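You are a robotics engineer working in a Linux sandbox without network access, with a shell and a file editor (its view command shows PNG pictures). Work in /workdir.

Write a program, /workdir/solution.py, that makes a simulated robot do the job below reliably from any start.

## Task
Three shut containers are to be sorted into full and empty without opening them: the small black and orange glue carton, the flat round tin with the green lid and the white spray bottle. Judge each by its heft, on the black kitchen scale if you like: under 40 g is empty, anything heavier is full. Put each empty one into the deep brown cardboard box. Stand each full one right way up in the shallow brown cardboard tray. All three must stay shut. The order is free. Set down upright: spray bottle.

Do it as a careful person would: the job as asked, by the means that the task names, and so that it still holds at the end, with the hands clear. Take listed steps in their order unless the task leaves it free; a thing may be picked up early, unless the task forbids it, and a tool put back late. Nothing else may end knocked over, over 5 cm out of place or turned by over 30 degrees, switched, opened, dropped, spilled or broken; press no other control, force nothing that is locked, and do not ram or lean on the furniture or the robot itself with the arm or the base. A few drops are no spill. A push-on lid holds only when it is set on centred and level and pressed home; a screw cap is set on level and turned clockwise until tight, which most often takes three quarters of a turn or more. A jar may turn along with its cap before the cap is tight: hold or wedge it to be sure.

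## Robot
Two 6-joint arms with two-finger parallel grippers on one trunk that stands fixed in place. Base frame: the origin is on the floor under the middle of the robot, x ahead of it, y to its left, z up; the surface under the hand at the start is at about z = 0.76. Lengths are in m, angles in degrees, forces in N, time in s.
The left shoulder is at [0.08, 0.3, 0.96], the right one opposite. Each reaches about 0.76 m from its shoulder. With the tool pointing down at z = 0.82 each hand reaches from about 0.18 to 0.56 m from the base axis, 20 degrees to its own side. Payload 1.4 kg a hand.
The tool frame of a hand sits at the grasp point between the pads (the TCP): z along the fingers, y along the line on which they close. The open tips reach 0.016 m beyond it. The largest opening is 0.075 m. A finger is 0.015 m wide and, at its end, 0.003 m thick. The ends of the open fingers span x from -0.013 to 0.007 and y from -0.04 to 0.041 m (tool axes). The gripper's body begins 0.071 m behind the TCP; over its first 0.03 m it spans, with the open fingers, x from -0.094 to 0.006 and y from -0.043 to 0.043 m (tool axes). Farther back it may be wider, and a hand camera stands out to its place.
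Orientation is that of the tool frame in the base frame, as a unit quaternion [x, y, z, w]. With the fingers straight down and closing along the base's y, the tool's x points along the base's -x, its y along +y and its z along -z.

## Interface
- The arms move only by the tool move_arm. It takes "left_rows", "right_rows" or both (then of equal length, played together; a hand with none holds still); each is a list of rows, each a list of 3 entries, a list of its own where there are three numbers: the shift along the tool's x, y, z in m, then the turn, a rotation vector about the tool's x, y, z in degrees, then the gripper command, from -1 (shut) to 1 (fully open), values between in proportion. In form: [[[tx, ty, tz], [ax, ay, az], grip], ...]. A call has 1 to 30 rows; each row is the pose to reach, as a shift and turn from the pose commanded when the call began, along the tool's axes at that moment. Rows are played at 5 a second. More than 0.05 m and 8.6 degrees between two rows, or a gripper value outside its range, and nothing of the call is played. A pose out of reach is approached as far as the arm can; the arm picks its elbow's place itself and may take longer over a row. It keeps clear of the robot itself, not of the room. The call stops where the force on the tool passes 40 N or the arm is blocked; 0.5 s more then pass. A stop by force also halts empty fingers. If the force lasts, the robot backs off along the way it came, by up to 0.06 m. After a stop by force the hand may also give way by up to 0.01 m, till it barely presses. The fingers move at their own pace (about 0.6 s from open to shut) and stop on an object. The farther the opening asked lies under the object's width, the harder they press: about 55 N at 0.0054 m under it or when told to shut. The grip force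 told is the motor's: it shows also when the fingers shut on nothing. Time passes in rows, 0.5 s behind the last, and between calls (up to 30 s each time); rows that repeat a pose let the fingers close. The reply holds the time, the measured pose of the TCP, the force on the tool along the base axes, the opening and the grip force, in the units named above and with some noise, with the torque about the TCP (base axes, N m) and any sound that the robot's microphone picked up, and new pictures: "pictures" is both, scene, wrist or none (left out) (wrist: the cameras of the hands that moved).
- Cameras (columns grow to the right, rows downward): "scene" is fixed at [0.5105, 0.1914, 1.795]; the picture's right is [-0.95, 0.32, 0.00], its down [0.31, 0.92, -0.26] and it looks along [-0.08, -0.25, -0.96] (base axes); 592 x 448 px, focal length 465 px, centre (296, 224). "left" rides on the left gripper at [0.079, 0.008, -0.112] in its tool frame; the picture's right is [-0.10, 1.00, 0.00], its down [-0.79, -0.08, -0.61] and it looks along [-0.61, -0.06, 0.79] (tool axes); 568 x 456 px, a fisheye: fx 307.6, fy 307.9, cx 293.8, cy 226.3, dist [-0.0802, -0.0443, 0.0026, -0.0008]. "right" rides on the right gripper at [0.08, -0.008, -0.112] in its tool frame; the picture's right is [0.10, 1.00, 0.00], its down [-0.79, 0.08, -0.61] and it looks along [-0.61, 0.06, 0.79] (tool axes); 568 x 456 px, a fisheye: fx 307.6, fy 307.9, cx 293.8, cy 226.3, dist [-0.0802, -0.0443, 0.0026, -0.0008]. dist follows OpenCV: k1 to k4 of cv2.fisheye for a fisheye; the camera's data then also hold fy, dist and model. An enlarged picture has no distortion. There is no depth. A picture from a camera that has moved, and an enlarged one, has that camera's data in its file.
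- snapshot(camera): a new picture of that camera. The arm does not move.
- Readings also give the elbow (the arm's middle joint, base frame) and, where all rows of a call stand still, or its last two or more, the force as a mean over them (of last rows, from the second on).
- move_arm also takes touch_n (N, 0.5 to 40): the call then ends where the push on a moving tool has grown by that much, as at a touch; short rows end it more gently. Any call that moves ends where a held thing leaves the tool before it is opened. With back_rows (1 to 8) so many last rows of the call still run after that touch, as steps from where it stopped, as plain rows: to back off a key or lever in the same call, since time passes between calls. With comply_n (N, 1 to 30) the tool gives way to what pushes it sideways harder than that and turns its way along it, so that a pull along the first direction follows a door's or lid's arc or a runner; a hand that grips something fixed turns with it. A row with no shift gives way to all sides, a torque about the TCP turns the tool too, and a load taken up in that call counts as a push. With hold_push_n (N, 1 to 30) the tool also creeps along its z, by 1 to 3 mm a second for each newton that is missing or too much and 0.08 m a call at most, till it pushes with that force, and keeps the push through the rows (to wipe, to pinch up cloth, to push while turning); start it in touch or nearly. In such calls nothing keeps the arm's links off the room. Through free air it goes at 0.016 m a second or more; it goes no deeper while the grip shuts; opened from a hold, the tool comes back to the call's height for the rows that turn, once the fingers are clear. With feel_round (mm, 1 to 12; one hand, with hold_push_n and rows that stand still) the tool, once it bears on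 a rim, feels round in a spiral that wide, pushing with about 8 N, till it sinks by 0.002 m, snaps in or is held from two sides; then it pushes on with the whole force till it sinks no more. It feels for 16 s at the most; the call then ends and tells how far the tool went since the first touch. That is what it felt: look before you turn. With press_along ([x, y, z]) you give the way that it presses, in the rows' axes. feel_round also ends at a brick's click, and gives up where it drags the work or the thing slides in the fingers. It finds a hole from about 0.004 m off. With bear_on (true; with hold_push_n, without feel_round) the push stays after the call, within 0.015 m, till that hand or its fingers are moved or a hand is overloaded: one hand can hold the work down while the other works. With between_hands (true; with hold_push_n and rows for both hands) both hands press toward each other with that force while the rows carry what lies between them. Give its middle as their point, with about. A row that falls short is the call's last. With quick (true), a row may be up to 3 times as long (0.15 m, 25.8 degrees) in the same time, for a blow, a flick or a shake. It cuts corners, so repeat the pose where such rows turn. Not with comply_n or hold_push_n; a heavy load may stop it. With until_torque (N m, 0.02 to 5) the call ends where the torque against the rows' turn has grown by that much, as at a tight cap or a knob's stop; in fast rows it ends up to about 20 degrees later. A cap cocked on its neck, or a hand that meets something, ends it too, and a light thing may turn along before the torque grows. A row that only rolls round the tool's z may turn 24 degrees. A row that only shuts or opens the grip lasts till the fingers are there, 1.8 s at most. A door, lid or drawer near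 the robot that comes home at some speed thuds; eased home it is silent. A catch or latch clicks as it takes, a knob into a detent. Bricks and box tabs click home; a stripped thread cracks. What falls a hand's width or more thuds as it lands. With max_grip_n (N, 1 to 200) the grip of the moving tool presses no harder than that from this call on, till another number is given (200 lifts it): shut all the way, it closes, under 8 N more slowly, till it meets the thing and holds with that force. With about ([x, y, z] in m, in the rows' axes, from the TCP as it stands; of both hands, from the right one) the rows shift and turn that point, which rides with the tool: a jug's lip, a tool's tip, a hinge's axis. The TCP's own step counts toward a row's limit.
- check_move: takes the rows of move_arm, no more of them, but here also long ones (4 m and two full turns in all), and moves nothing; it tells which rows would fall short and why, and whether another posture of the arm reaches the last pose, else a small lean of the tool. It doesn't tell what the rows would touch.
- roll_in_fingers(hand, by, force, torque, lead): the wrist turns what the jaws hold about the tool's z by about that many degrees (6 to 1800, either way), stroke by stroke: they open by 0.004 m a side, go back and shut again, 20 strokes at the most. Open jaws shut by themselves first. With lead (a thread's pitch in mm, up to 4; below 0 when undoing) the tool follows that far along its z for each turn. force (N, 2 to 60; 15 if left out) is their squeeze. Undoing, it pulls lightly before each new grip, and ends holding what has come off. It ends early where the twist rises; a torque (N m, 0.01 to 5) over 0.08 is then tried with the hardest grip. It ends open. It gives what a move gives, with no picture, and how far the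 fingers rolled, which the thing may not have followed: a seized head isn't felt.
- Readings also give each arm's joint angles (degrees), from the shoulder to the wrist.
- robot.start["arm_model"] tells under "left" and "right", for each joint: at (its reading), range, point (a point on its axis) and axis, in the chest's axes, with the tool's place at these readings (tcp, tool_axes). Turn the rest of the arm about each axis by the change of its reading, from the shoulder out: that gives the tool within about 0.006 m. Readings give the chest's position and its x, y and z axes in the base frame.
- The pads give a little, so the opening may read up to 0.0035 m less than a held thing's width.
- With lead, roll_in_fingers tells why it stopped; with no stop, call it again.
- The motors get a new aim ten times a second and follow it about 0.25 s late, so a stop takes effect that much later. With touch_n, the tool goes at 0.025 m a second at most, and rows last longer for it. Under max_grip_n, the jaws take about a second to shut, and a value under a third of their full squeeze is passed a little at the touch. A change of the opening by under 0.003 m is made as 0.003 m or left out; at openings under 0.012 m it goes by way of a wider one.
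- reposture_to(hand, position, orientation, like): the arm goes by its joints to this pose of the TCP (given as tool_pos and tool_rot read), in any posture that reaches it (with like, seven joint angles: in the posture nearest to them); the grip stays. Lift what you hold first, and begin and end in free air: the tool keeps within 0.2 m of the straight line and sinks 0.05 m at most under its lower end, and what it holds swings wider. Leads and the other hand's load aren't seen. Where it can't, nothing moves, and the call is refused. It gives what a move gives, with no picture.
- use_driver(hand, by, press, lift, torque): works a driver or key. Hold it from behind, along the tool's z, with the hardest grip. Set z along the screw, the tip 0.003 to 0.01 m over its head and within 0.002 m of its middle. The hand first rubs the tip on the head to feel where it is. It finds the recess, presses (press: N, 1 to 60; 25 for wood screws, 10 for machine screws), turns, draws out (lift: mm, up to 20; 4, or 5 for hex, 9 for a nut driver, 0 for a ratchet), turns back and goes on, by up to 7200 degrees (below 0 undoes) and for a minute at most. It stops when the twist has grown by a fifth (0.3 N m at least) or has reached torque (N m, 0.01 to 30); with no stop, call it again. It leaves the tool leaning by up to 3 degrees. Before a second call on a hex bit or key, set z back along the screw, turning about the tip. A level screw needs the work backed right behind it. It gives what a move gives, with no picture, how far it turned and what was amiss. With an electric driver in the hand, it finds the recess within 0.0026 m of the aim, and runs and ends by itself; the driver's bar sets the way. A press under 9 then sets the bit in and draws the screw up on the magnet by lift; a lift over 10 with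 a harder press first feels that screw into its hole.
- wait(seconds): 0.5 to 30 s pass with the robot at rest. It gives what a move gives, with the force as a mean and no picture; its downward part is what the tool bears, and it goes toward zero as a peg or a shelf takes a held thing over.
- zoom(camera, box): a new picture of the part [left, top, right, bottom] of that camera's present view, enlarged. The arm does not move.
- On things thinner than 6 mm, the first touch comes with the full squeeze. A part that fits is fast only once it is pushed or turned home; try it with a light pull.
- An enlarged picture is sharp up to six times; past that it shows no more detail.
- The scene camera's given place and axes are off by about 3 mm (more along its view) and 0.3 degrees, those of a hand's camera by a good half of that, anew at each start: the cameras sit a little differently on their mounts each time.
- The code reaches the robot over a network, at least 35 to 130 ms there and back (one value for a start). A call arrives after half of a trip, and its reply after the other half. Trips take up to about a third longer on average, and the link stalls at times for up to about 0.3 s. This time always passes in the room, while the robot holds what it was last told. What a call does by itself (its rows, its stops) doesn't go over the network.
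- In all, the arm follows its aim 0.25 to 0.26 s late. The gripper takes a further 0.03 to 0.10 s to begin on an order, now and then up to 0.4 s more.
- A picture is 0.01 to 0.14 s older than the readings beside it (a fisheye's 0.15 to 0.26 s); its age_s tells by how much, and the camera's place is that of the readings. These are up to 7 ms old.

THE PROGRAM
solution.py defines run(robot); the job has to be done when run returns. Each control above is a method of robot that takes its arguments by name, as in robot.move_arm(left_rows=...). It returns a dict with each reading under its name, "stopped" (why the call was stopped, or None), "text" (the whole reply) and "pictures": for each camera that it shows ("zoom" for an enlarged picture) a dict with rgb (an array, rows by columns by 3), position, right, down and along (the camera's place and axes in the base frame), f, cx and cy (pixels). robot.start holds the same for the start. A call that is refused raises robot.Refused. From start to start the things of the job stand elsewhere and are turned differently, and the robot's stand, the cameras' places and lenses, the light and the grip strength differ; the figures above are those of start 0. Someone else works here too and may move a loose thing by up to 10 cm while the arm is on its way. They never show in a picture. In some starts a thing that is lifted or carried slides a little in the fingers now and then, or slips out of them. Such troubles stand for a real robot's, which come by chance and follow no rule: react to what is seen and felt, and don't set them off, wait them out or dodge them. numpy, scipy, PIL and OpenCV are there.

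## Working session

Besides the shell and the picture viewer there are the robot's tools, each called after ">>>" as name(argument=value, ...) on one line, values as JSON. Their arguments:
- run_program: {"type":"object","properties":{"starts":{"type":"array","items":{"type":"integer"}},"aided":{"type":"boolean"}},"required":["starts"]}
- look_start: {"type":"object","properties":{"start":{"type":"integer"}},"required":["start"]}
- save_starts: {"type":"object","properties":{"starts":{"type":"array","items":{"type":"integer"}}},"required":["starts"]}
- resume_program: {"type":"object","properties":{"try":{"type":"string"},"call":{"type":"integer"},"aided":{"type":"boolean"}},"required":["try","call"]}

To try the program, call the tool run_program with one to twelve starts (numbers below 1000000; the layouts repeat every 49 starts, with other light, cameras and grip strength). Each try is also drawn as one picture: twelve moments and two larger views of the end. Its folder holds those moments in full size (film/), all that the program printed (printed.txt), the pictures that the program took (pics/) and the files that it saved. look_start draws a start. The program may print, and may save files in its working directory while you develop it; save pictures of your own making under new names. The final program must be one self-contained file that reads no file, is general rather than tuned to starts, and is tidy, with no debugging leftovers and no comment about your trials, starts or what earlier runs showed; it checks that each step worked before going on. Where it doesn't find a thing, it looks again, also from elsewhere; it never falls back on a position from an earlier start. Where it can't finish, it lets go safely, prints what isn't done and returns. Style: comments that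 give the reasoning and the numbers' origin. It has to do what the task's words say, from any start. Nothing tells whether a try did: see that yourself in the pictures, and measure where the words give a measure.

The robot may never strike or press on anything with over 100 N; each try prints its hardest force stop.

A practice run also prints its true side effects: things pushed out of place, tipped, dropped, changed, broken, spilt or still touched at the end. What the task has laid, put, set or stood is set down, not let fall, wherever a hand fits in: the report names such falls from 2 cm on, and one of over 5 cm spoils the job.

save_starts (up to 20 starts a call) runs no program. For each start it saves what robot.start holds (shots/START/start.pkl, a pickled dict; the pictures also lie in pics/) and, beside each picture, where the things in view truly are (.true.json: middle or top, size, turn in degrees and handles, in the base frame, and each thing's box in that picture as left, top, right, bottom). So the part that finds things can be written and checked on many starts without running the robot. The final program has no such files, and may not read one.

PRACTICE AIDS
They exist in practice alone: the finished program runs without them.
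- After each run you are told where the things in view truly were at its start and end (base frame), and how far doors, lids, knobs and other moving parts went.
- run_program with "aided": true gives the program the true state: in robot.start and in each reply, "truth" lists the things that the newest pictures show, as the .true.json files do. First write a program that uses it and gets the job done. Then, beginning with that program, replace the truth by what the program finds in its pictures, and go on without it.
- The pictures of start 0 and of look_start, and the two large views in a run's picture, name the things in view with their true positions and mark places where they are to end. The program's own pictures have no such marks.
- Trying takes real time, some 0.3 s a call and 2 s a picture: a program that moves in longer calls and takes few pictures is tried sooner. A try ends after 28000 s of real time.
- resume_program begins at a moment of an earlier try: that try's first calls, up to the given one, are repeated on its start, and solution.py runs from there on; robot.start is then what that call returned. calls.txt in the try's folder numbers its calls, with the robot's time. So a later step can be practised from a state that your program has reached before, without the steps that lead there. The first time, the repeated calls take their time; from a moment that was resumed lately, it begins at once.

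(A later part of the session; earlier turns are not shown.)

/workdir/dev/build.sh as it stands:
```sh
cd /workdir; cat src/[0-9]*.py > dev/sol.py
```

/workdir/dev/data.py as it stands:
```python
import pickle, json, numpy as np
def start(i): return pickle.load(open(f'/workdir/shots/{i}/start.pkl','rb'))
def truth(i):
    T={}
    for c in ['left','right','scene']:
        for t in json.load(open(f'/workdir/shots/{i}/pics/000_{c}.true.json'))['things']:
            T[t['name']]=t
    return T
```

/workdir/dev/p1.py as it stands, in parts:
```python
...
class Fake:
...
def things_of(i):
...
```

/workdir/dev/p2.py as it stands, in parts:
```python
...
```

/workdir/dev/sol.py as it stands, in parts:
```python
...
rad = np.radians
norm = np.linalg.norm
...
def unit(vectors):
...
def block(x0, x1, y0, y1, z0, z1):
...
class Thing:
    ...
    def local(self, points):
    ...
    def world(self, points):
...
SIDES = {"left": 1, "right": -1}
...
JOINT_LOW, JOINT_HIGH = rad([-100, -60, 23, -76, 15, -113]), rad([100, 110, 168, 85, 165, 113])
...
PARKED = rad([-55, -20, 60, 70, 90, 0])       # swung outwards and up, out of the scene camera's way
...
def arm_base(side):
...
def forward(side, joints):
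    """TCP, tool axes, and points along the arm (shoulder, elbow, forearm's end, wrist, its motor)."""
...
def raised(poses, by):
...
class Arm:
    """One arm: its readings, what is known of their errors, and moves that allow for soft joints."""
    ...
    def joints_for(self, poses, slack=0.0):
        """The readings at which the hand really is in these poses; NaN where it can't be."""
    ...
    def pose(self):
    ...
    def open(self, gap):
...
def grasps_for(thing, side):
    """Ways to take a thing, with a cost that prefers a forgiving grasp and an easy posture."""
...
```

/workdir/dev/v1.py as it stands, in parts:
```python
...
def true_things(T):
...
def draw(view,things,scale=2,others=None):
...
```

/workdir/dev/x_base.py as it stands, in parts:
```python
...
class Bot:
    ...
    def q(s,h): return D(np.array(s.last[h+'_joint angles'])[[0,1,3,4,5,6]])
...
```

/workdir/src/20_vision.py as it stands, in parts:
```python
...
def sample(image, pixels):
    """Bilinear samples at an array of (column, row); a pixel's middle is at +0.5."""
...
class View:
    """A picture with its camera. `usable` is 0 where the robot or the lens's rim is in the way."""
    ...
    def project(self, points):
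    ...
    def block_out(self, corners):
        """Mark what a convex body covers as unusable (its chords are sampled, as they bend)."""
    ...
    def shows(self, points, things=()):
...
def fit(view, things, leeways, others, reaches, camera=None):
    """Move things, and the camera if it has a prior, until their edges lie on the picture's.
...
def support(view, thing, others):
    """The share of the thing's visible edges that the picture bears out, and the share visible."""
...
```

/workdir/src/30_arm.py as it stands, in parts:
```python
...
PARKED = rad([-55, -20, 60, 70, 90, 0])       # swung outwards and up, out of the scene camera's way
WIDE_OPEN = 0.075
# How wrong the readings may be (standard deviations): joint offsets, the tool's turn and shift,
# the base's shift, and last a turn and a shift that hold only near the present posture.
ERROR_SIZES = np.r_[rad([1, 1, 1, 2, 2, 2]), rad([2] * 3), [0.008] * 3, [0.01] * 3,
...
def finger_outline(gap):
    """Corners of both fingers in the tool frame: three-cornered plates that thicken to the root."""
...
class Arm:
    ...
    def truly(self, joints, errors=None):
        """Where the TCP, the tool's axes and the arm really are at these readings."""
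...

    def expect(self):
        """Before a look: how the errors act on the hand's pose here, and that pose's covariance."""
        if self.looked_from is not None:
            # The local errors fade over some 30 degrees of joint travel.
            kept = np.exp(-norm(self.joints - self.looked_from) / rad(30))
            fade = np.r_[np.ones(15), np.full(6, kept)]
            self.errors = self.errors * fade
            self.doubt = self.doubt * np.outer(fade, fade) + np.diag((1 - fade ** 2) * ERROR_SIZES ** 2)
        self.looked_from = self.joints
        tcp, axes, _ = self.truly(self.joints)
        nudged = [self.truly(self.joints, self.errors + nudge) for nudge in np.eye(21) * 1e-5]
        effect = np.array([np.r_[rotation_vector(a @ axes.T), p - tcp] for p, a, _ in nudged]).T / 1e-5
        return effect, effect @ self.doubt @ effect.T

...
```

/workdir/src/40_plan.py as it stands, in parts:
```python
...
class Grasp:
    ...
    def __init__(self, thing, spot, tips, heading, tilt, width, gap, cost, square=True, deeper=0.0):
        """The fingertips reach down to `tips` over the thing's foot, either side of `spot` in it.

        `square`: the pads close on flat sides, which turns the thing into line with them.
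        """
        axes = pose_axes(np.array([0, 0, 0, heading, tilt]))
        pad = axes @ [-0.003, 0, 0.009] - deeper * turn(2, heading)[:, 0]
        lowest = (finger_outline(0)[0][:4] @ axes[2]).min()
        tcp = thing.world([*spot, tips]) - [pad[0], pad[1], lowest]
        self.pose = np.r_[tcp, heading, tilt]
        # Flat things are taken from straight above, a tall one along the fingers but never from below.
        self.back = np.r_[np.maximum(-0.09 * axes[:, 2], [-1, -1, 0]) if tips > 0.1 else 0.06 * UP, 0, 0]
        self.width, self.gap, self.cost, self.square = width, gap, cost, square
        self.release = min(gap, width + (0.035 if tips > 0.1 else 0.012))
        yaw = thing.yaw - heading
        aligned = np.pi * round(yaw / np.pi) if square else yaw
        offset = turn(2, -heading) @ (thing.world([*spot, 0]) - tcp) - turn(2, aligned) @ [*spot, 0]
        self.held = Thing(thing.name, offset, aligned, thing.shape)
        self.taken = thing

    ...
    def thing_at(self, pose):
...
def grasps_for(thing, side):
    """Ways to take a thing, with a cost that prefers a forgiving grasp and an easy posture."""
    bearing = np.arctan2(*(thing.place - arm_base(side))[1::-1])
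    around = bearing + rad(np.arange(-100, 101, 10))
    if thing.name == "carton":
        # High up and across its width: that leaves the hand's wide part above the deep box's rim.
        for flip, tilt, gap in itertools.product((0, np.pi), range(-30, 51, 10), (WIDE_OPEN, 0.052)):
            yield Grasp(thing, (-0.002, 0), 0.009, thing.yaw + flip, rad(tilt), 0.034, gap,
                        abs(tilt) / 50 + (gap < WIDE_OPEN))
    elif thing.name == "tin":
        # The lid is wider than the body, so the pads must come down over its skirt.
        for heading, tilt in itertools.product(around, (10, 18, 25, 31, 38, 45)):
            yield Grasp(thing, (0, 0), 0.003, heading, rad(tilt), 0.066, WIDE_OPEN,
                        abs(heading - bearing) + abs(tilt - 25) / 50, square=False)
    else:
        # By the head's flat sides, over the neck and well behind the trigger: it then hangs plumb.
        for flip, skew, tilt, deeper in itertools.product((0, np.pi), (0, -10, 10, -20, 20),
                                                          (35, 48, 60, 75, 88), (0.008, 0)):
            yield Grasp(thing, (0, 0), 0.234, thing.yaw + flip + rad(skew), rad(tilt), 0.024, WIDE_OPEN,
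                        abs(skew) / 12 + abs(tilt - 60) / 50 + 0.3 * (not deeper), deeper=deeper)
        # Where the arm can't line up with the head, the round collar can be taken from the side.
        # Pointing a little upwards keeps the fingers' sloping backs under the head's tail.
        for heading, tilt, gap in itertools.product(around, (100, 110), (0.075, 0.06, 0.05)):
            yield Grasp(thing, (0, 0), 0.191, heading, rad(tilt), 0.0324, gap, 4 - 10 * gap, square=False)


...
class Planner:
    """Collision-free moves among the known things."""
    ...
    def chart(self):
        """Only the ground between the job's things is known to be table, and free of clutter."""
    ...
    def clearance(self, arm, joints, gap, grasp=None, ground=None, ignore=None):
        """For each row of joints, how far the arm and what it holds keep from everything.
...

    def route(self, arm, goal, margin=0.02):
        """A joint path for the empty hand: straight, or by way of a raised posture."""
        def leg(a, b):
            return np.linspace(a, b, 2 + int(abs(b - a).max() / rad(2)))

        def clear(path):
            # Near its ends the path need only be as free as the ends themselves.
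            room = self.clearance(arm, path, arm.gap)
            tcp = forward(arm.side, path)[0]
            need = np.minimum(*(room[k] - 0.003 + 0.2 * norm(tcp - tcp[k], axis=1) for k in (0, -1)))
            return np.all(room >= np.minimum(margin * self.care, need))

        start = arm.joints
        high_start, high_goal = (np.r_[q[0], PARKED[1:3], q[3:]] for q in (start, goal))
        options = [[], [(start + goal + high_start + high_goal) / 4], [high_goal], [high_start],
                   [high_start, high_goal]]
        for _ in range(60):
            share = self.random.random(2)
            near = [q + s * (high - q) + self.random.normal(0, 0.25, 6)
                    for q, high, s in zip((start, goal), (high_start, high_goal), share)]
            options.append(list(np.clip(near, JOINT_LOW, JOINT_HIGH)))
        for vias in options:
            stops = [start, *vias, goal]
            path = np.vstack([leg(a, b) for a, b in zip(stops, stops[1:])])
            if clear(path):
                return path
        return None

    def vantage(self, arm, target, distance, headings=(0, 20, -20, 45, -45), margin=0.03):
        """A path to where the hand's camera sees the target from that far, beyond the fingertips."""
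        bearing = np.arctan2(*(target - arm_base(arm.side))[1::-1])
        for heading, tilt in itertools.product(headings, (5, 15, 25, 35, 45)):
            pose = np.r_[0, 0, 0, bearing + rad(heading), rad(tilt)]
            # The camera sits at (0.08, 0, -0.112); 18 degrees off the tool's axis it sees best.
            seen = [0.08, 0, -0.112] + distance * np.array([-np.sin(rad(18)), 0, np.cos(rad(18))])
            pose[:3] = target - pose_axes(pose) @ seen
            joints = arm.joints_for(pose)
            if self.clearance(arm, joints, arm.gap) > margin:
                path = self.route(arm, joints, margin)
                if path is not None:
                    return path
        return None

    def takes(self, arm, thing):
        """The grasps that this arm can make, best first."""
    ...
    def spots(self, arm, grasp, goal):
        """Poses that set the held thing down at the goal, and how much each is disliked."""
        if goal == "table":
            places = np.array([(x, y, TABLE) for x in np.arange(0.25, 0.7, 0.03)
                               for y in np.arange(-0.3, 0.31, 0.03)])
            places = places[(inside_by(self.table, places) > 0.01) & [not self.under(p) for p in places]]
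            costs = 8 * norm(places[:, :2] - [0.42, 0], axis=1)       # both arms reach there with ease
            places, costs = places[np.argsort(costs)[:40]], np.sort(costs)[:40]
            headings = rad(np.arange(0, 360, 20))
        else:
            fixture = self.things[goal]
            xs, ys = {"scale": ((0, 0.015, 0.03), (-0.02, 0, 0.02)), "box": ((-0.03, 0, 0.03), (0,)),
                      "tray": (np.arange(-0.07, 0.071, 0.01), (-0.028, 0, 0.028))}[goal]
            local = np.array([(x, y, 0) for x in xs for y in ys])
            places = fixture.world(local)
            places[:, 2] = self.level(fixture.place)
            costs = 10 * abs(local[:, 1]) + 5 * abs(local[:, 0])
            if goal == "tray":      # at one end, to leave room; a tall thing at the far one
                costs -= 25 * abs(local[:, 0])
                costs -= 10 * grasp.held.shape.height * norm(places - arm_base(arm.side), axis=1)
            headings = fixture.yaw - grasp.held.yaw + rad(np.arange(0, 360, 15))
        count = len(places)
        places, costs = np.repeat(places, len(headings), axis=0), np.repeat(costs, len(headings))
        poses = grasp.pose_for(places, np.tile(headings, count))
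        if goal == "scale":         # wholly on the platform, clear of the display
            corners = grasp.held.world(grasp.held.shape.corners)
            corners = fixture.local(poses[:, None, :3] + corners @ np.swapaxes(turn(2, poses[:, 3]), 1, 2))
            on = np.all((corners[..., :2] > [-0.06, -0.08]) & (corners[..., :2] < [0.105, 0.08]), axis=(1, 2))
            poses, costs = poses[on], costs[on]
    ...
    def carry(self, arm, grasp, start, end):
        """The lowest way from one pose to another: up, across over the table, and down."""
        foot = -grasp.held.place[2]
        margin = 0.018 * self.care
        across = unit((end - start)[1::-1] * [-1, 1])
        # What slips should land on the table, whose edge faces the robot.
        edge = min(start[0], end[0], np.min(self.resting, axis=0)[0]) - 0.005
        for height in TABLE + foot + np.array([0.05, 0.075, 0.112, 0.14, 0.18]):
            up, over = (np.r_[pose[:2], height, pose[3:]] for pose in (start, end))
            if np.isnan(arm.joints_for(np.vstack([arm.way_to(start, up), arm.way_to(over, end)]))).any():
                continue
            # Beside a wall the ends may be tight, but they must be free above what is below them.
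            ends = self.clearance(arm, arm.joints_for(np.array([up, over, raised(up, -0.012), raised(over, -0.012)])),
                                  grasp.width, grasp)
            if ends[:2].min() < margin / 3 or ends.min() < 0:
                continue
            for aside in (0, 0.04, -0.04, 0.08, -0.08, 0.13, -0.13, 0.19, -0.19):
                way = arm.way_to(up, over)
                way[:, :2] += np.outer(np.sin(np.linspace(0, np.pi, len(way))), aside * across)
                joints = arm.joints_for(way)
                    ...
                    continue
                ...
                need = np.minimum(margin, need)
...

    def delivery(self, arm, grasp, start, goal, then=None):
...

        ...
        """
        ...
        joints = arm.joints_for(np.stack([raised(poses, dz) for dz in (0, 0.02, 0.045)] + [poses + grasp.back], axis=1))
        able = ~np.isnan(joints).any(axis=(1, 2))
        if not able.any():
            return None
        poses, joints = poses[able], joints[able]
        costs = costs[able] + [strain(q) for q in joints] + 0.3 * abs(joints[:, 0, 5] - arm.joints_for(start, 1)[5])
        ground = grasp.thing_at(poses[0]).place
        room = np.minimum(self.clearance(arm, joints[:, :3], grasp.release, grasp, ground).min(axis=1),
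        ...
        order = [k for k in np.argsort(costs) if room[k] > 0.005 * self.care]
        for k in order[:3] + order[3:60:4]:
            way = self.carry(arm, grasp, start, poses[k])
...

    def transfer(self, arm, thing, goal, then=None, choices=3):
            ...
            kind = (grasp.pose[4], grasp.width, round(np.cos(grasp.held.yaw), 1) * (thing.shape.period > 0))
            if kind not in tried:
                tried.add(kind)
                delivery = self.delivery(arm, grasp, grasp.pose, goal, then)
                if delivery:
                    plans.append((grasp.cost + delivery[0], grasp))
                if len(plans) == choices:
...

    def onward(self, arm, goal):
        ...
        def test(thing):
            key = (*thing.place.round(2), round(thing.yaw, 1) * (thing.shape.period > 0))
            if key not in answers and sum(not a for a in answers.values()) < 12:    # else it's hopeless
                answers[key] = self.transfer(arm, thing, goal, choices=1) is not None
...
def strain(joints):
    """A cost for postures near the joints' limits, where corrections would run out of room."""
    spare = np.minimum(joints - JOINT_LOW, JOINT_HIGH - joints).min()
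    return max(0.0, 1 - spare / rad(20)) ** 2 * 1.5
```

```bash
cd /workdir; pkill -f p1.py; export OMP_NUM_THREADS=1 OPENBLAS_NUM_THREADS=1; python3 - <<'E'
p='src/40_plan.py'; s=open(p).read()
a=s.index("    def route(self"); b=s.index("    def vantage(self")
s=s[:a]+'''    def route(self, arm, goal):
        """A joint path for the empty hand: free ways grow from both ends until they meet."""
        ends = np.array([arm.joints, goal])
        end_room, end_tcp = self.clearance(arm, ends, arm.gap), forward(arm.side, ends)[0]

        def free_part(a, b):
            path = np.linspace(a, b, 2 + int(abs(b - a).max() / rad(2)))
            # Near its ends the path need only be as free as the ends themselves.
            away = norm(forward(arm.side, path)[0][:, None] - end_tcp, axis=2)
            need = np.minimum(0.025 * self.care, (end_room - 0.003 + 0.15 * away).min(axis=1))
            blocked = self.clearance(arm, path, arm.gap) < need
            return (path[:int(0.7 * blocked.argmax())], False) if blocked.any() else (path, True)

        high = np.array([np.r_[q[0], PARKED[1:3], q[3:]] for q in ends])
        aims = [ends.mean(axis=0), (ends + high).mean(axis=0) / 2, high[1], high[0]]
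        for k in range(150):
            towards_high = ends[k % 2] + self.random.random() * (high[k % 2] - ends[k % 2])
            aims.append(np.clip(towards_high + self.random.normal(0, 0.25, 6), JOINT_LOW, JOINT_HIGH))
        trees = [[ends[:1]], [ends[1:]]]
        for aim in aims:
            met = True
            for tree in trees:
                way = min(tree, key=lambda way: norm(way[-1] - aim))
                more, arrived = free_part(way[-1], aim)
                tree.append(np.vstack([way, more]))
                met &= arrived
            if met:
                path = np.vstack([trees[0][-1], trees[1][-1][::-1]])
                for _ in range(12):                   # cut off detours
                    i, j = np.sort(self.random.choice(len(path), 2, replace=False))
                    cut, arrived = free_part(path[i], path[j])
                    path = np.vstack([path[:i], cut, path[j + 1:]]) if arrived else path
                return path
        return None

'''+s[b:]
s=s.replace("path = self.route(arm, joints, margin)","path = self.route(arm, joints)")
s=s.replace("""        edge = min(start[0], end[0], np.min(self.resting, axis=0)[0]) - 0.005
""","""        edge = min(start[0], end[0], np.min(self.resting, axis=0)[0]) - 0.005 - 0.2 * (1 - self.care)
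""")
s=s.replace("""                costs -= 10 * grasp.held.shape.height * norm(places - arm_base(arm.side), axis=1)
""","""                costs -= 60 * (grasp.held.shape.height - 0.05) * (norm(places[:, :2], axis=1) - norm(fixture.place[:2]))
""")
s=s.replace("order[:3] + order[3:60:4]","order[:2] + order[2:60:6]")
s=s.replace("""            if kind not in tried:
                tried.add(kind)
                delivery = self.delivery(arm, grasp, grasp.pose, goal, then)
                if delivery:
""","""            if kind not in tried:
                tried.add(kind)
                delivery = self.delivery(arm, grasp, grasp.pose, goal, then)
                if delivery and self.route(arm, arm.joints_for(grasp.pose + grasp.back)) is not None:
""")
s=s.replace("< 12:    # else","< 6:    # else")
open(p,'w').write(s)
E
sh dev/build.sh; python3 dev/p2.py 29 bottle carton tin | head -30;  (timeout 300 python3 dev/p1.py '[11,16,9,34,38]' > /tmp/a.txt 2>&1 &) ; timeout 300 python3 dev/p1.py '[25,40,42,35,29]' > /tmp/b.txt 2>&1; sleep 10; cat /tmp/a.txt /tmp/b.txt
```

```text
left [-53.6 100. ] 0.075 0.0324 [39.6 43.5 68.8] [ 1.5  5.4 -4.4] [ 14.9  77.6  40.8 -41.1  52.    7.9]
left [-53.6 100. ] 0.06 0.0324 [39.6 43.5 68.8] [-4.   3.6 -4.4] [ 14.9  77.6  40.8 -41.1  52.    7.9]
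left [-53.6 100. ] 0.05 0.0324 [39.6 43.5 68.8] [-4.4  3.6 -4.4] [ 14.9  77.6  40.8 -41.1  52.    7.9]
left [-53.6 110. ] 0.075 0.0324 [   44.  -1000.     39.5] [3.7 8.1 2.3] [ 14.9  88.   30.5 -53.4  54.1  15.3]
left [-53.6 110. ] 0.06 0.0324 [   44.  -1000.     39.5] [2.3 8.1 2.3] [ 14.9  88.   30.5 -53.4  54.1  15.3]
left [-53.6 110. ] 0.05 0.0324 [   44.  -1000.     39.5] [2.3 8.1 2.3] [ 14.9  88.   30.5 -53.4  54.1  15.3]
left [-43.6 100. ] 0.075 0.0324 [45.5 36.5 72.9] [ 3.   7.2 -4.4] [ 17.4  70.9  54.  -46.   64.3   4.9]
left [-43.6 100. ] 0.06 0.0324 [45.5 36.5 72.9] [-2.4  3.6 -4.4] [ 17.4  70.9  54.  -46.   64.3   4.9]
left [-43.6 100. ] 0.05 0.0324 [45.5 36.5 72.9] [-4.4  3.6 -4.4] [ 17.4  70.9  54.  -46.   64.3   4.9]
left [-43.6 110. ] 0.075 0.0324 [   45.2 -1000.     48.4] [5.8 8.8 2.3] [ 17.5  78.9  48.8 -59.7  65.6   9.5]
left [-43.6 110. ] 0.06 0.0324 [   45.2 -1000.     48.4] [2.3 8.1 2.3] [ 17.5  78.9  48.8 -59.7  65.6   9.5]
left [-43.6 110. ] 0.05 0.0324 [   45.2 -1000.     48.4] [2.3 8.1 2.3] [ 17.5  78.9  48.8 -59.7  65.6   9.5]
left [-33.6 100. ] 0.075 0.0324 [42.6 37.  72.9] [ 3.6  7.4 -4.4] [ 20.4  67.6  60.5 -48.4  77.    2.3]
left [-33.6 100. ] 0.06 0.0324 [42.6 37.  72.9] [-2.1  3.6 -4.4] [ 20.4  67.6  60.5 -48.4  77.    2.3]
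left [-33.6 100. ] 0.05 0.0324 [42.6 37.  72.9] [-4.4  3.5 -4.4] [ 20.4  67.6  60.5 -48.4  77.    2.3]
left [-33.6 110. ] 0.075 0.0324 [   36.  -1000.     44.6] [6.3 8.6 2.3] [ 20.4  75.1  56.4 -62.   77.7   4.6]
left [-33.6 110. ] 0.06 0.0324 [   36.  -1000.     44.6] [2.3 8.1 2.3] [ 20.4  75.1  56.4 -62.   77.7   4.6]
left [-33.6 110. ] 0.05 0.0324 [   36.  -1000.     44.6] [2.3 5.3 2.3] [ 20.4  75.1  56.4 -62.   77.7   4.6]
left [-23.6 100. ] 0.075 0.0324 [44.1 38.  61.7] [ 1.7  5.9 -2.9] [ 23.6  66.6  62.5 -49.1  90.   -0. ]
left [-23.6 100. ] 0.06 0.0324 [44.1 38.  61.7] [-3.3  3.6 -2.9] [ 23.6  66.6  62.5 -49.1  90.   -0. ]
left [-23.6 100. ] 0.05 0.0324 [44.1 38.  61.7] [-4.4  3.6 -2.9] [ 23.6  66.6  62.5 -49.1  90.   -0. ]
left [-23.6 110. ] 0.075 0.0324 [   38.5 -1000.     37.2] [1.5 8.1 2.3] [ 23.6  74.   58.7 -62.6  90.   -0. ]
left [-23.6 110. ] 0.06 0.0324 [   38.5 -1000.     37.2] [0.2 8.1 2.3] [ 23.6  74.   58.7 -62.6  90.   -0. ]
left [-23.6 110. ] 0.05 0.0324 [   38.5 -1000.     37.2] [2.3 8.1 2.3] [ 23.6  74.   58.7 -62.6  90.   -0. ]
left [-13.6 100. ] 0.075 0.0324 [42.6 37.  61.4] [-4.1  5.5  2.7] [ 26.7  67.6  60.5 -48.4 103.   -2.3]
left [-13.6 100. ] 0.06 0.0324 [42.6 37.  61.4] [-1.3  7.3  2.7] [ 26.7  67.6  60.5 -48.4 103.   -2.3]
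left [-13.6 100. ] 0.05 0.0324 [42.6 37.  61.4] [1.4 8.2 2.7] [ 26.7  67.6  60.5 -48.4 103.   -2.3]
left [-13.6 110. ] 0.075 0.0324 [   36.  -1000.     44.6] [-3.4  8.1  3.3] [ 26.7  75.1  56.4 -62.  102.3  -4.6]
left [-13.6 110. ] 0.06 0.0324 [   36.  -1000.     44.6] [-1.1  7.5  3.3] [ 26.7  75.1  56.4 -62.  102.3  -4.6]
left [-13.6 110. ] 0.05 0.0324 [   36.  -1000.     44.6] [2.2 6.8 3.3] [ 26.7  75.1  56.4 -62.  102.3  -4.6]
25 9s cR>sc(40 m21 c2.5) cR>bo(0 m10) tR>sc(25 m17) bR>tr(88 m21) tR>tr(38 m12)
40 8s cR>sc(40 m20 c2.1) cR>bo(20 m10) tR>sc(31 m16) bL>tr(60 m22) tR>tr(45 m9)
42 4s cR>sc(20 m23) cR>bo(10 m10) tR>sc(45 m14) tR>ta(25 m17) tL>tr(25 m17) bR>tr(88 m22)
35 5s cR>sc(10 m23) cR>bo(10 m10) tR>sc(18 m17) tR>ta(25 m17) tL>tr(25 m17) bR>tr(88 m21)
29 3s cR>sc(30 m22) cR>bo(30 m10) tR>sc(45 m14) tR>ta(25 m17) tL>tr(25 m17) STUCK ['bottle']Exception ignored on flushing sys.stdout:
BrokenPipeError: [Errno 32] Broken pipe
```

```bash
cd /workdir; export OMP_NUM_THREADS=1 OPENBLAS_NUM_THREADS=1; cat /tmp/a.txt; pkill -f p1.py; timeout 100 python3 dev/p3.py 11 | tail -32; timeout 20 python3 dev/p3.py 29 | head -6;  python3 - <<'E'
import sys; sys.path.insert(0,'dev')
from p1 import *
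np.set_printoptions(precision=1,suppress=True,linewidth=200)
for i in range(49):
    T=things_of(i); b=T['bottle']; print(i,(b.place[:2]*1000).round(),round(np.degrees(b.yaw)),end=' | ')
E
```

```text
11 47s cR>sc(-30 m14 c2.4) cR>bo(0 m10) bR>tr(75 m21) tR>sc(31 m16) tR>ta(25 m17 LOW) tL>tr(38 m3 LOW)
    transfer right carton box True 0.1s
  plan carton box 1 0.01 -> ('right', 'box') 0.1s
    transfer left tin scale False 0.1s
    transfer right tin scale False 0.1s
    transfer left tin table False 0.1s
    transfer right tin table False 0.1s
  plan tin scale 1 0.01 -> None 0.2s
    transfer left bottle tray True 0.2s
    transfer right bottle tray True 0.1s
  plan bottle tray 1 0.01 -> ('right', 'tray') 0.4s
    transfer left tin scale False 0.1s
    transfer right tin scale True 0.3s
  plan tin scale 1 0.01 -> ('right', 'scale') 0.4s
    transfer left tin tray False 0.0s
    transfer right tin tray False 0.1s
    transfer right tin table False 9.6s
    transfer left tin table False 0.0s
  plan tin tray 1 0.01 -> None 9.8s
    transfer left tin tray False 0.0s
    transfer right tin tray False 0.1s
    transfer right tin table True 2.0s
  plan tin tray 0.5 0.01 -> ('right', 'table') 2.1s
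    transfer left tin tray True 1.4s
    transfer left tin tray False 1.6s
    transfer right tin tray False 0.1s
    transfer right tin table False 10.4s
    transfer left tin table False 10.6s
  plan tin tray 1 0.01 -> None 22.7s
    transfer left tin tray True 1.8s
    transfer right tin tray False 0.1s
  plan tin tray 0.5 0.01 -> ('left', 'tray') 1.9s
11 40s cR>sc(-30 m14 c2.4) cR>bo(0 m10) bR>tr(75 m21) tR>sc(31 m16) tR>ta(25 m17 LOW) tL>tr(38 m3 LOW)
box [ 0.564 -0.238  0.76 ] 21
tray [0.481 0.289 0.76 ] -88
scale [ 0.58 -0.47  0.76] 0
bottle [0.741 0.003 0.76 ] 90
carton [ 0.464 -0.003  0.76 ] 56
tin [ 0.65 -0.05  0.76] 0
0 [620.   0.] 180 | 1 [614.  59.] -87 | 2 [620.   0.] 180 | 3 [638.   8.] 92 | 4 [683.  93.] 78 | 5 [671.  48.] -162 | 6 [579.  66.] -13 | 7 [598.  94.] -5 | 8 [538. 109.] -91 | 9 [496. 132.] 22 | 10 [ 687. -118.] 82 | 11 [595. 107.] -127 | 12 [667.  99.] 72 | 13 [570.  79.] -50 | 14 [676.  89.] -149 | 15 [520.  50.] 180 | 16 [447. 129.] 45 | 17 [615.  73.] -177 | 18 [591.  28.] 171 | 19 [584.  64.] -163 | 20 [559. 131.] 111 | 21 [602. 122.] -142 | 22 [581. 103.] 1 | 23 [570.  50.] 180 | 24 [602. 192.] 88 | 25 [387.  19.] -104 | 26 [651.  -3.] 2 | 27 [621. 154.] -73 | 28 [610. 112.] -68 | 29 [741.   3.] 90 | 30 [619.  86.] -94 | 31 [620.   0.] 180 | 32 [663. 119.] -72 | 33 [666. 114.] -80 | 34 [621.  49.] -170 | 35 [515.  26.] 45 | 36 [627.  62.] 177 | 37 [674.  91.] -85 | 38 [616.  26.] 48 | 39 [625.  49.] 27 | 40 [529.   7.] -169 | 41 [576. 109.] -117 | 42 [499.  72.] 73 | 43 [553.  44.] 5 | 44 [539.  71.] -174 | 45 [597.  21.] -151 | 46 [621.  90.] -68 | 47 [612.  73.] -106 | 48 [560.  41.] -128 | Traceback (most recent call last):
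  File "/workdir/dev/p3.py", line 16, in <module>
    sim(i)
    ~~~^^^
  File "/workdir/dev/p1.py", line 21, in sim
    plan=P.plan(arms,TT[n],todo[n][0])
  File "/workdir/dev/p3.py", line 5, in plan
    t0=time.time(); r=op(s,arms,t,goal); print('  plan',t.name,goal,s.care,s.berth,'->',r and (r[0].name,r[2]),f'{time.time()-t0:.1f}s',flush=True); return r
                      ~~^^^^^^^^^^^^^^^
  File "/workdir/dev/sol.py", line 1098, in plan
    direct = [(plan, arm) for arm in arms if (plan := self.transfer(arm, thing, goal))]
                                                      ~~~~~~~~~~~~~^^^^^^^^^^^^^^^^^^
  File "/workdir/dev/p3.py", line 11, in tr
    if depth[0]==0: print('    transfer',arm.name,thing.name,goal,bool(r),f'{time.time()-t0:.1f}s',flush=True)
                    ~~~~~^^^^^^^^^^^^^^^^^^^^^^^^^^^^^^^^^^^^^^^^^^^^^^^^^^^^^^^^^^^^^^^^^^^^^^^^^^^^^^^^^^^^^
BrokenPipeError: [Errno 32] Broken pipe
Exception ignored on flushing sys.stdout:
BrokenPipeError: [Errno 32] Broken pipe
```

```bash
cd /workdir; export OMP_NUM_THREADS=1 OPENBLAS_NUM_THREADS=1; python3 - <<'E'
p='src/40_plan.py'; s=open(p).read()
s=s.replace("(0, -10, 10, -20, 20),","(0, -10, 10, -20, 20, -28, 28),")
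s=s.replace("np.maximum(-0.09 * axes[:, 2], [-1, -1, 0])","np.maximum(-0.075 * axes[:, 2], [-1, -1, 0])")
open(p,'w').write(s)
E
sh dev/build.sh; timeout 100 python3 dev/p1.py '[29,10]'; python3 - <<'E'
import sys; sys.path.insert(0,'dev')
from p1 import *
np.set_printoptions(precision=2,suppress=True,linewidth=200)
i=11;TT=things_of(i); f=Fake(i); arms=[Arm(f,n) for n in SIDES]; P=Planner(TT); P.chart()
del TT['carton']
for a in arms:
    a.joints=PARKED.copy()
    for g in P.takes(a,TT['bottle'])[:8]:
        d=P.delivery(a,g,g.pose,'tray')
        print(a.name,np.degrees(g.pose[3:]),round(g.cost,2),d and (round(d[0],2),TT['tray'].local(g.thing_at(d[1]).place),np.degrees(d[1][3:])))
E
```

```text
29 2s cR>sc(30 m22) cR>bo(30 m10) tR>sc(45 m14) tR>ta(25 m17) tL>tr(25 m17) STUCK ['bottle']
10 3s cR>sc(-20 m17 c1.9) cR>bo(30 m10) tR>sc(38 m15) tR>ta(25 m17) tL>tr(25 m17) bR>ta(88 m50 c3.0 sk) bL>tr(60 m22 c2.3 sk)
left [33. 60.] 2.15 None
left [33. 60.] 2.26 None
left [25. 60.] 2.33 (np.float64(-0.92), array([0.05, 0.  , 0.  ]), array([402.,  60.]))
left [25. 60.] 2.63 (np.float64(-0.92), array([0.05, 0.  , 0.  ]), array([402.,  60.]))
left [33. 75.] 2.7 (np.float64(-0.86), array([0.05, 0.  , 0.  ]), array([402.,  75.]))
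left [25. 75.] 2.81 (np.float64(-0.93), array([0.05, 0.  , 0.  ]), array([402.,  75.]))
left [33. 75.] 3.07 (np.float64(-0.83), array([0.05, 0.  , 0.  ]), array([402.,  75.]))
left [25. 75.] 3.15 (np.float64(-0.91), array([0.05, 0.  , 0.  ]), array([402.,  75.]))
right [53. 75.] 0.3 (np.float64(-0.13), array([-0.05, -0.  ,  0.  ]), array([417.,  75.]))
right [53. 88.] 0.56 (np.float64(-0.15), array([-0.05, -0.  ,  0.  ]), array([417.,  88.]))
right [53. 75.] 0.6 (np.float64(-0.13), array([-0.05, -0.  ,  0.  ]), array([417.,  75.]))
right [53. 88.] 0.86 (np.float64(-0.15), array([-0.05, -0.  ,  0.  ]), array([417.,  88.]))
right [43. 75.] 1.13 (np.float64(-0.15), array([-0.05, -0.  ,  0.  ]), array([417.,  75.]))
right [63. 75.] 1.13 (np.float64(-0.11), array([-0.05, -0.  ,  0.  ]), array([417.,  75.]))
right [43. 88.] 1.39 (np.float64(-0.15), array([-0.05, -0.  ,  0.  ]), array([417.,  88.]))
right [63. 88.] 1.39 (np.float64(-0.15), array([-0.05, -0.  ,  0.  ]), array([417.,  88.]))
```

```bash
cd /workdir; export OMP_NUM_THREADS=1 OPENBLAS_NUM_THREADS=1; python3 - <<'E'
import sys; sys.path.insert(0,'dev')
from p1 import *
np.set_printoptions(precision=2,suppress=True,linewidth=200)
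i=29;TT=things_of(i); f=Fake(i); arms=[Arm(f,n) for n in SIDES]; P=Planner(TT); P.chart()
del TT['carton'], TT['tin']
for a in arms:
    a.joints=PARKED.copy()
    for g in P.takes(a,TT['bottle'])[:8]:
        d=P.delivery(a,g,g.pose,'tray')
        print(a.name,np.degrees(g.pose[3:]),round(g.cost,2),d and (round(d[0],2),TT['tray'].local(g.thing_at(d[1]).place),np.degrees(d[1][3:])))
    for g in grasps_for(TT['bottle'],a.side):
        q=a.joints_for(np.array([g.pose,g.pose+g.back,raised(g.pose,.03)]),slack=1)
        if not np.isnan(q).any() and (g.square or g.gap==.075 and g.pose[4]>1.9): print('  ',a.name,np.degrees(g.pose[3:]),g.square,np.degrees(q[0]),np.degrees(q[1]))
E
```

```text
left [-53.56 110.  ] 4.99 None
left [-53.56 110.  ] 5.14 None
left [-53.56 110.  ] 5.24 None
   left [-53.56 110.  ] False [ 14.92  87.98  30.48 -53.44  54.07  15.29] [ 10.26  70.49  68.27 -75.34  49.87  17.86]
   left [-43.56 110.  ] False [ 17.49  78.86  48.8  -59.72  65.61   9.5 ] [ 14.05  64.33  80.69 -77.71  62.43  10.96]
   left [-33.56 110.  ] False [ 20.43  75.09  56.37 -61.95  77.67   4.56] [ 18.59  61.    87.48 -79.13  75.95   5.23]
   left [-23.56 110.  ] False [ 23.56  73.96  58.65 -62.61  90.    -0.  ] [ 23.56  59.94  89.67 -79.61  90.    -0.  ]
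   left [-13.56 110.  ] False [ 26.7   75.09  56.37 -61.95 102.33  -4.56] [ 28.53  61.    87.48 -79.13 104.05  -5.23]
   left [ -3.56 110.  ] False [ 29.63  78.86  48.8  -59.72 114.39  -9.5 ] [ 33.07  64.33  80.69 -77.71 117.57 -10.96]
   left [  6.44 110.  ] False [ 32.2   87.98  30.48 -53.44 125.93 -15.29] [ 36.86  70.49  68.27 -75.34 130.13 -17.86]
   right [ -6.01 110.  ] False [ 32.59  89.96  26.35 -51.29 125.9  -15.27] [ 37.23  71.    67.14 -74.69 130.07 -17.83]
   right [  3.99 110.  ] False [ 30.03  79.72  46.99 -58.76 114.37  -9.49] [ 33.45  64.76  79.73 -77.17 117.53 -10.94]
   right [ 13.99 110.  ] False [ 27.11  75.79  54.88 -61.16 102.32  -4.56] [ 28.93  61.39  86.59 -78.62 104.03  -5.22]
   right [ 23.99 110.  ] False [ 23.99  74.62  57.23 -61.85  90.     0.  ] [ 23.99  60.32  88.8  -79.12  90.     0.  ]
   right [ 33.99 110.  ] False [ 20.87  75.79  54.88 -61.16  77.68   4.56] [ 19.04  61.39  86.59 -78.62  75.97   5.22]
   right [ 43.99 110.  ] False [ 17.94  79.72  46.99 -58.76  65.63   9.49] [ 14.52  64.76  79.73 -77.17  62.47  10.94]
   right [ 53.99 110.  ] False [ 15.38  89.96  26.35 -51.29  54.1   15.27] [ 10.74  71.    67.14 -74.69  49.93  17.83]
```

```bash
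cd /workdir; export OMP_NUM_THREADS=1 OPENBLAS_NUM_THREADS=1; python3 - <<'E'
p='src/40_plan.py'; s=open(p).read()
s=s.replace("""            places, costs = places[np.argsort(costs)[:40]], np.sort(costs)[:40]
""","")
s=s.replace("""        able = ~np.isnan(joints).any(axis=(1, 2))
        if not able.any():
            return None
        poses, joints = poses[able], joints[able]
        costs = costs[able] + [strain(q) for q in joints] + 0.3 * abs(joints[:, 0, 5] - arm.joints_for(start, 1)[5])
""","""        costs = costs + strain(joints) + 0.3 * abs(joints[:, 0, 5] - arm.joints_for(start, 1)[5])
        able = np.argsort(costs)[:min(400, np.isfinite(costs).sum())]       # NaN is sorted last
        if not len(able):
            return None
        poses, joints, costs = poses[able], joints[able], costs[able]
""")
s=s.replace("""    spare = np.minimum(joints - JOINT_LOW, JOINT_HIGH - joints).min()
    return max(0.0, 1 - spare / rad(20)) ** 2 * 1.5""","""    spare = np.minimum(joints - JOINT_LOW, JOINT_HIGH - joints).min(axis=(-1, -2))
    return np.maximum(0, 1 - spare / rad(20)) ** 2 * 1.5""")
open(p,'w').write(s)
E
sh dev/build.sh; (timeout 500 python3 dev/p1.py 'range(0,25)' > /tmp/a.txt 2>&1 &) ; timeout 500 python3 dev/p1.py 'range(25,49)' > /tmp/b.txt 2>&1; sleep 60; cat /tmp/a.txt /tmp/b.txt | grep -E 'LOW|STUCK|NOR|neck|sk|^[0-9]+ [0-9][0-9]+s'; cat /tmp/a.txt /tmp/b.txt | wc -l; sed -n 1,200p dev/x_base.py | grep -n "def " 
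```

```text
0 5s cR>sc(-10 m20) cR>bo(-10 m10) bL>tr(75 m22) tR>ta(25 m17 c2.9 LOW) tR>sc(25 m17) tR>ta(25 m17) tL>tr(38 m10)
1 3s cL>ta(0 m23) cR>sc(0 m23) cR>bo(0 m10) tR>sc(25 m17) tR>ta(25 m17) tL>tr(25 m17) bL>tr(75 m21 c2.7 sk)
3 2s cR>sc(10 m23) cR>bo(10 m10) tR>sc(25 m17) tR>tr(25 m14) bL>tr(75 m22 c2.0 sk)
4 6s cR>sc(0 m22) bR>tr(88 m21 c2.7 sk) cR>ta(0 m23 LOW) cR>bo(20 m10) tL>ta(45 m14 c2.0) tR>sc(25 m17) tR>tr(45 m6)
10 4s cR>sc(-20 m17 c1.9) cR>bo(30 m10) tR>sc(38 m15) tR>ta(25 m17) tL>tr(25 m17) bR>ta(88 m50 c3.0 sk) bL>tr(60 m22 c2.3 sk)
11 33s cR>sc(-30 m14 c2.4) cR>bo(0 m10) bR>tr(75 m21) tR>sc(31 m16) tR>ta(25 m17 LOW) tL>tr(38 m3 LOW)
12 1s cR>sc(20 m23) cR>bo(20 m10) tR>sc(31 m16) tR>tr(45 m9) bR>tr(88 m18 c2.0 sk)
14 3s tR>sc(45 m14) tR>ta(25 m17) tL>tr(31 m16) bL>tr(75 m22 sk) cL>ta(30 m22) cR>sc(30 m22) cR>bo(30 m10)
16 18s cR>sc(10 m23) cR>bo(10 m10) tR>sc(25 m17) bR>tr(88 m22) tR>ta(25 m17) tL>tr(38 m9)
24 2s cR>sc(10 m23) cR>bo(10 m10) tR>sc(31 m16) tR>ta(25 m17) tL>tr(25 m17) bL>tr(60 m22 c2.3 sk)
27 3s cR>sc(10 m23) cR>bo(10 m10) tL>ta(45 m14) tR>sc(25 m17) tR>tr(25 m13) bL>tr(60 m22 sk)
29 2s cR>sc(30 m22) cR>bo(30 m10) tR>sc(45 m14) tR>ta(25 m17) tL>tr(25 m17) STUCK ['bottle']
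30 2s cR>sc(10 m23) cR>bo(10 m10) tR>sc(25 m17) tR>tr(45 m9) bR>tr(88 m21 sk)
32 2s cR>sc(40 m21) cR>bo(10 m10) tR>sc(38 m15) tR>ta(25 m17) tL>tr(25 m17) bL>tr(75 m22 c2.6 sk)
33 2s cR>sc(10 m23) cR>bo(10 m10) tR>sc(31 m16) tR>ta(25 m17) tL>tr(25 m15) bL>tr(75 m22 c2.6 sk)
35 4s cR>sc(10 m23) cR>bo(10 m10) tR>sc(18 m17) tR>ta(25 m17) tL>tr(25 m17) bR>tr(88 m21 NOROUTE)
37 1s cR>sc(30 m22) cR>bo(20 m10) tR>sc(31 m16) tR>tr(45 m9) bL>tr(75 m22 c2.7 sk)
38 7s cR>sc(10 m23) cR>bo(10 m10) bR>tr(88 m21 NOROUTE) tL>ta(45 m14) tR>sc(25 m17) tR>ta(25 m17) tL>tr(38 m6)
46 3s cR>sc(20 m22) cR>bo(10 m10) tR>sc(25 m17) tR>ta(25 m17) tL>tr(25 m17) bL>tr(60 m22 sk)
47 5s cR>sc(10 m23) cR>bo(10 m10) tL>ta(45 m14) tR>sc(25 m17) tR>ta(25 m17) tL>tr(25 m17) bR>ta(88 m50) bL>tr(60 m22 c2.7 sk)
49
4:def rz(a): c,s=np.cos(a),np.sin(a); return np.array([[c,-s,0],[s,c,0],[0,0,1.]])
5:def ry(a): c,s=np.cos(a),np.sin(a); return np.array([[c,0,s],[0,1,0],[-s,0,c]])
6:def rx(a): c,s=np.cos(a),np.sin(a); return np.array([[1,0,0],[0,c,-s],[0,s,c]])
11:def fk(h,q):
17:def ik(h,p,R):
27:def orient(az,tilt,roll=0):
30:    def __init__(s,robot):
32:    def pose(s,h): return np.array(s.last[h+'_tool_pos']),Rot.from_quat(s.last[h+'_tool_rot']).as_matrix()
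33:    def q(s,h): return D(np.array(s.last[h+'_joint angles'])[[0,1,3,4,5,6]])
34:    def play(s,h,poses,**kw):
41:    def line(s,h,p,R=None,step=0.04,ang=7,hold=0,**kw):
45:    def joint(s,h,q,hold=0,**kw):
51:    def err(s,h):
54:    def keep(s,tag,r):
56:    def save(s): pickle.dump((s.r.start,s.log),open('log.pkl','wb'))
57:    def mosaic(s,n=3):
```

```bash
cd /workdir; python3 - <<'E'
p='src/20_vision.py'; s=open(p).read()
s=s.rstrip('\n')+'''


def tints_fit(view, thing, others):
    """False if a patch of the thing is in view and has the wrong colour."""
    shares = np.array(list(itertools.product(np.linspace(0, 1, 7), repeat=2)))
    for corners, (least, most) in thing.shape.tints:
        points = thing.world(corners[0] + shares @ (corners[[1, 3]] - corners[0]))
        shown = view.shows(points, [other for other in others if other.name != thing.name])
        if shown.mean() > 0.5:
            colour = np.median(sample(view.colour, view.project(points[shown])), axis=0)
            if np.any((colour < least) | (colour > most)):
                return False
    return True


'''
open(p,'w').write(s)
E
cat > dev/v5.py <<'E'
from v1 import *
np.set_printoptions(precision=2,suppress=True,linewidth=200)
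C={}
shares = np.array(list(itertools.product(np.linspace(0, 1, 7), repeat=2)))
for i in range(60):
    S=start(i); TT=true_things(truth(i)); v=View(S['pictures']['scene'])
    class F: start=S
    for n in SIDES:
        for b in Arm(F,n).bodies(True): v.block_out(b)
    O=list(TT.values())
    for n,t in TT.items():
        t=fit(v,[t],[.01],O,[4,3,2,2])[0][0]; b,sh=support(v,t,O)
        if sh>.3: C.setdefault(n,[]).append((b,sh,i))
        if not tints_fit(v,t,O):
            print(i,n,round(b,2),round(sh,2),[np.median(sample(v.colour,v.project(t.world(c[0]+shares@(c[[1,3]]-c[0])))),axis=0) for c,_ in t.shape.tints])
for n,c in C.items(): c=np.array(sorted(c)); print(n,len(c),np.percentile(c[:,0],[10,50,90]),c[:4].tolist().__repr__()[:0],c[:4].ravel())
E
python3 - <<'E'
p='/workdir/src/30_arm.py'; s=open(p).read()
s=s.replace('''    def expect(self):''','''    def bodies(self, whole):
        """Corners of the convex pieces that cover the hand in pictures, or the `whole` arm."""
        tcp, axes, links = self.truly(self.joints)
        pieces = [*finger_outline(self.gap), block(-0.097, 0.009, -0.048, 0.048, -0.1, -0.056)]
        pieces = [tcp + (corners[:, None] + 0.002 * BALL[::5]).reshape(-1, 3) @ axes.T for corners in pieces]
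        if whole:
            rods = [(*links[k:k + 2], 0.055) for k in range(4)]
            rods += [(links[3], tcp + axes @ [-0.044, 0, -0.09], 0.05),
                     (tcp + axes @ [0, 0, -0.125], tcp + axes @ [0.09, 0, -0.12], 0.026)]
            pieces += [np.vstack([a + radius * BALL, b + radius * BALL]) for a, b, radius in rods]
        return pieces

    def expect(self):''')
s=s.replace('''        pieces = [tcp + (corners[:, None] + 0.002 * BALL[::5]).reshape(-1, 3) @ axes.T for corners in pieces]
''','''        pieces = [tcp + (corners + 0.003 * unit(corners - corners.mean(axis=0))) @ axes.T for corners in pieces]
''')
s=s.replace('''WIDE_OPEN = 0.075
''','''WIDE_OPEN = 0.075
BALL = unit([way for way in itertools.product((-1, 0, 1), repeat=3) if any(way)])
''')
open(p,'w').write(s)
E
export OMP_NUM_THREADS=1 OPENBLAS_NUM_THREADS=1; sh dev/build.sh; python3 dev/v5.py
```

```text
2 bottle 0.26 1.0 [array([5.43, 0.04, 0.08], dtype=float32), array([4.11, 0.22, 0.96], dtype=float32)]
5 bottle 0.87 1.0 [array([ 5.57, -0.  ,  0.  ], dtype=float32), array([ 5.55, -0.02,  0.09], dtype=float32)]
21 bottle 0.9 1.0 [array([ 5.57, -0.01,  0.  ], dtype=float32), array([ 5.54, -0.08,  0.02], dtype=float32)]
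40 carton 0.76 1.0 [array([4.74, 1.07, 0.98], dtype=float32), array([4.12, 0.66, 0.39], dtype=float32)]
42 bottle 0.54 1.0 [array([4.54, 0.51, 0.3 ], dtype=float32), array([4.36, 0.66, 0.53], dtype=float32)]
42 carton 0.43 1.0 [array([4.61, 0.9 , 0.81], dtype=float32), array([4.64, 0.43, 0.32], dtype=float32)]
43 bottle 0.86 1.0 [array([ 5.57,  0.  , -0.  ], dtype=float32), array([ 5.56, -0.01,  0.03], dtype=float32)]
45 bottle 0.88 1.0 [array([5.57, 0.  , 0.  ], dtype=float32), array([ 5.56, -0.01,  0.01], dtype=float32)]
50 carton 0.73 1.0 [array([5.02, 0.66, 0.48], dtype=float32), array([4.86, 0.29, 0.23], dtype=float32)]
51 bottle 0.56 1.0 [array([5.48, 0.03, 0.01], dtype=float32), array([4.2 , 0.12, 0.51], dtype=float32)]
box 59 [0.77 0.87 0.96]  [ 0.66  0.74 31.    0.66  0.85 46.    0.71  0.77 34.    0.73  0.85 50.  ]
tray 58 [0.74 0.88 0.98]  [ 0.58  0.78  2.    0.66  0.44 42.    0.67  1.   19.    0.72  0.72 59.  ]
scale 36 [0.66 0.83 1.  ]  [ 0.56  0.32 53.    0.56  0.69  2.    0.62  0.8   5.    0.65  0.45 51.  ]
bottle 60 [0.71 0.83 0.89]  [ 0.26  1.    2.    0.42  1.   53.    0.48  1.   13.    0.54  1.   42.  ]
carton 60 [0.78 0.95 0.99]  [ 0.43  1.   42.    0.52  1.   51.    0.72  1.    2.    0.73  1.   50.  ]
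tin 60 [1. 1. 1.]  [ 0.25  1.    2.    0.49  1.   31.    0.94  1.   20.    0.97  1.   53.  ]
```

```bash
cd /workdir; export OMP_NUM_THREADS=1 OPENBLAS_NUM_THREADS=1; python3 - <<'E'
import sys; sys.path.insert(0,'dev')
from v1 import *
ims=[]
for i,n in [(40,'carton'),(50,'carton'),(42,'carton'),(2,'tin'),(31,'tin'),(5,'bottle'),(13,'bottle'),(53,'bottle')]:
    S=start(i); TT=true_things(truth(i)); v=View(S['pictures']['scene']); O=list(TT.values())
    t=fit(v,[TT[n]],[.01],O,[4,3,2,2])[0][0]
    im=draw(v,[t],4,O); u=(v.project(t.place+[0,0,t.shape.height*.7])*4).astype(int)
    im=cv2.copyMakeBorder(im,200,200,200,200,0); ims.append(im[u[1]+20:u[1]+380,u[0]+20:u[0]+380])
cv2.imwrite('dev/m.png',np.vstack([np.hstack(ims[:4]),np.hstack(ims[4:])]))
E
```

```text
(no output)
```

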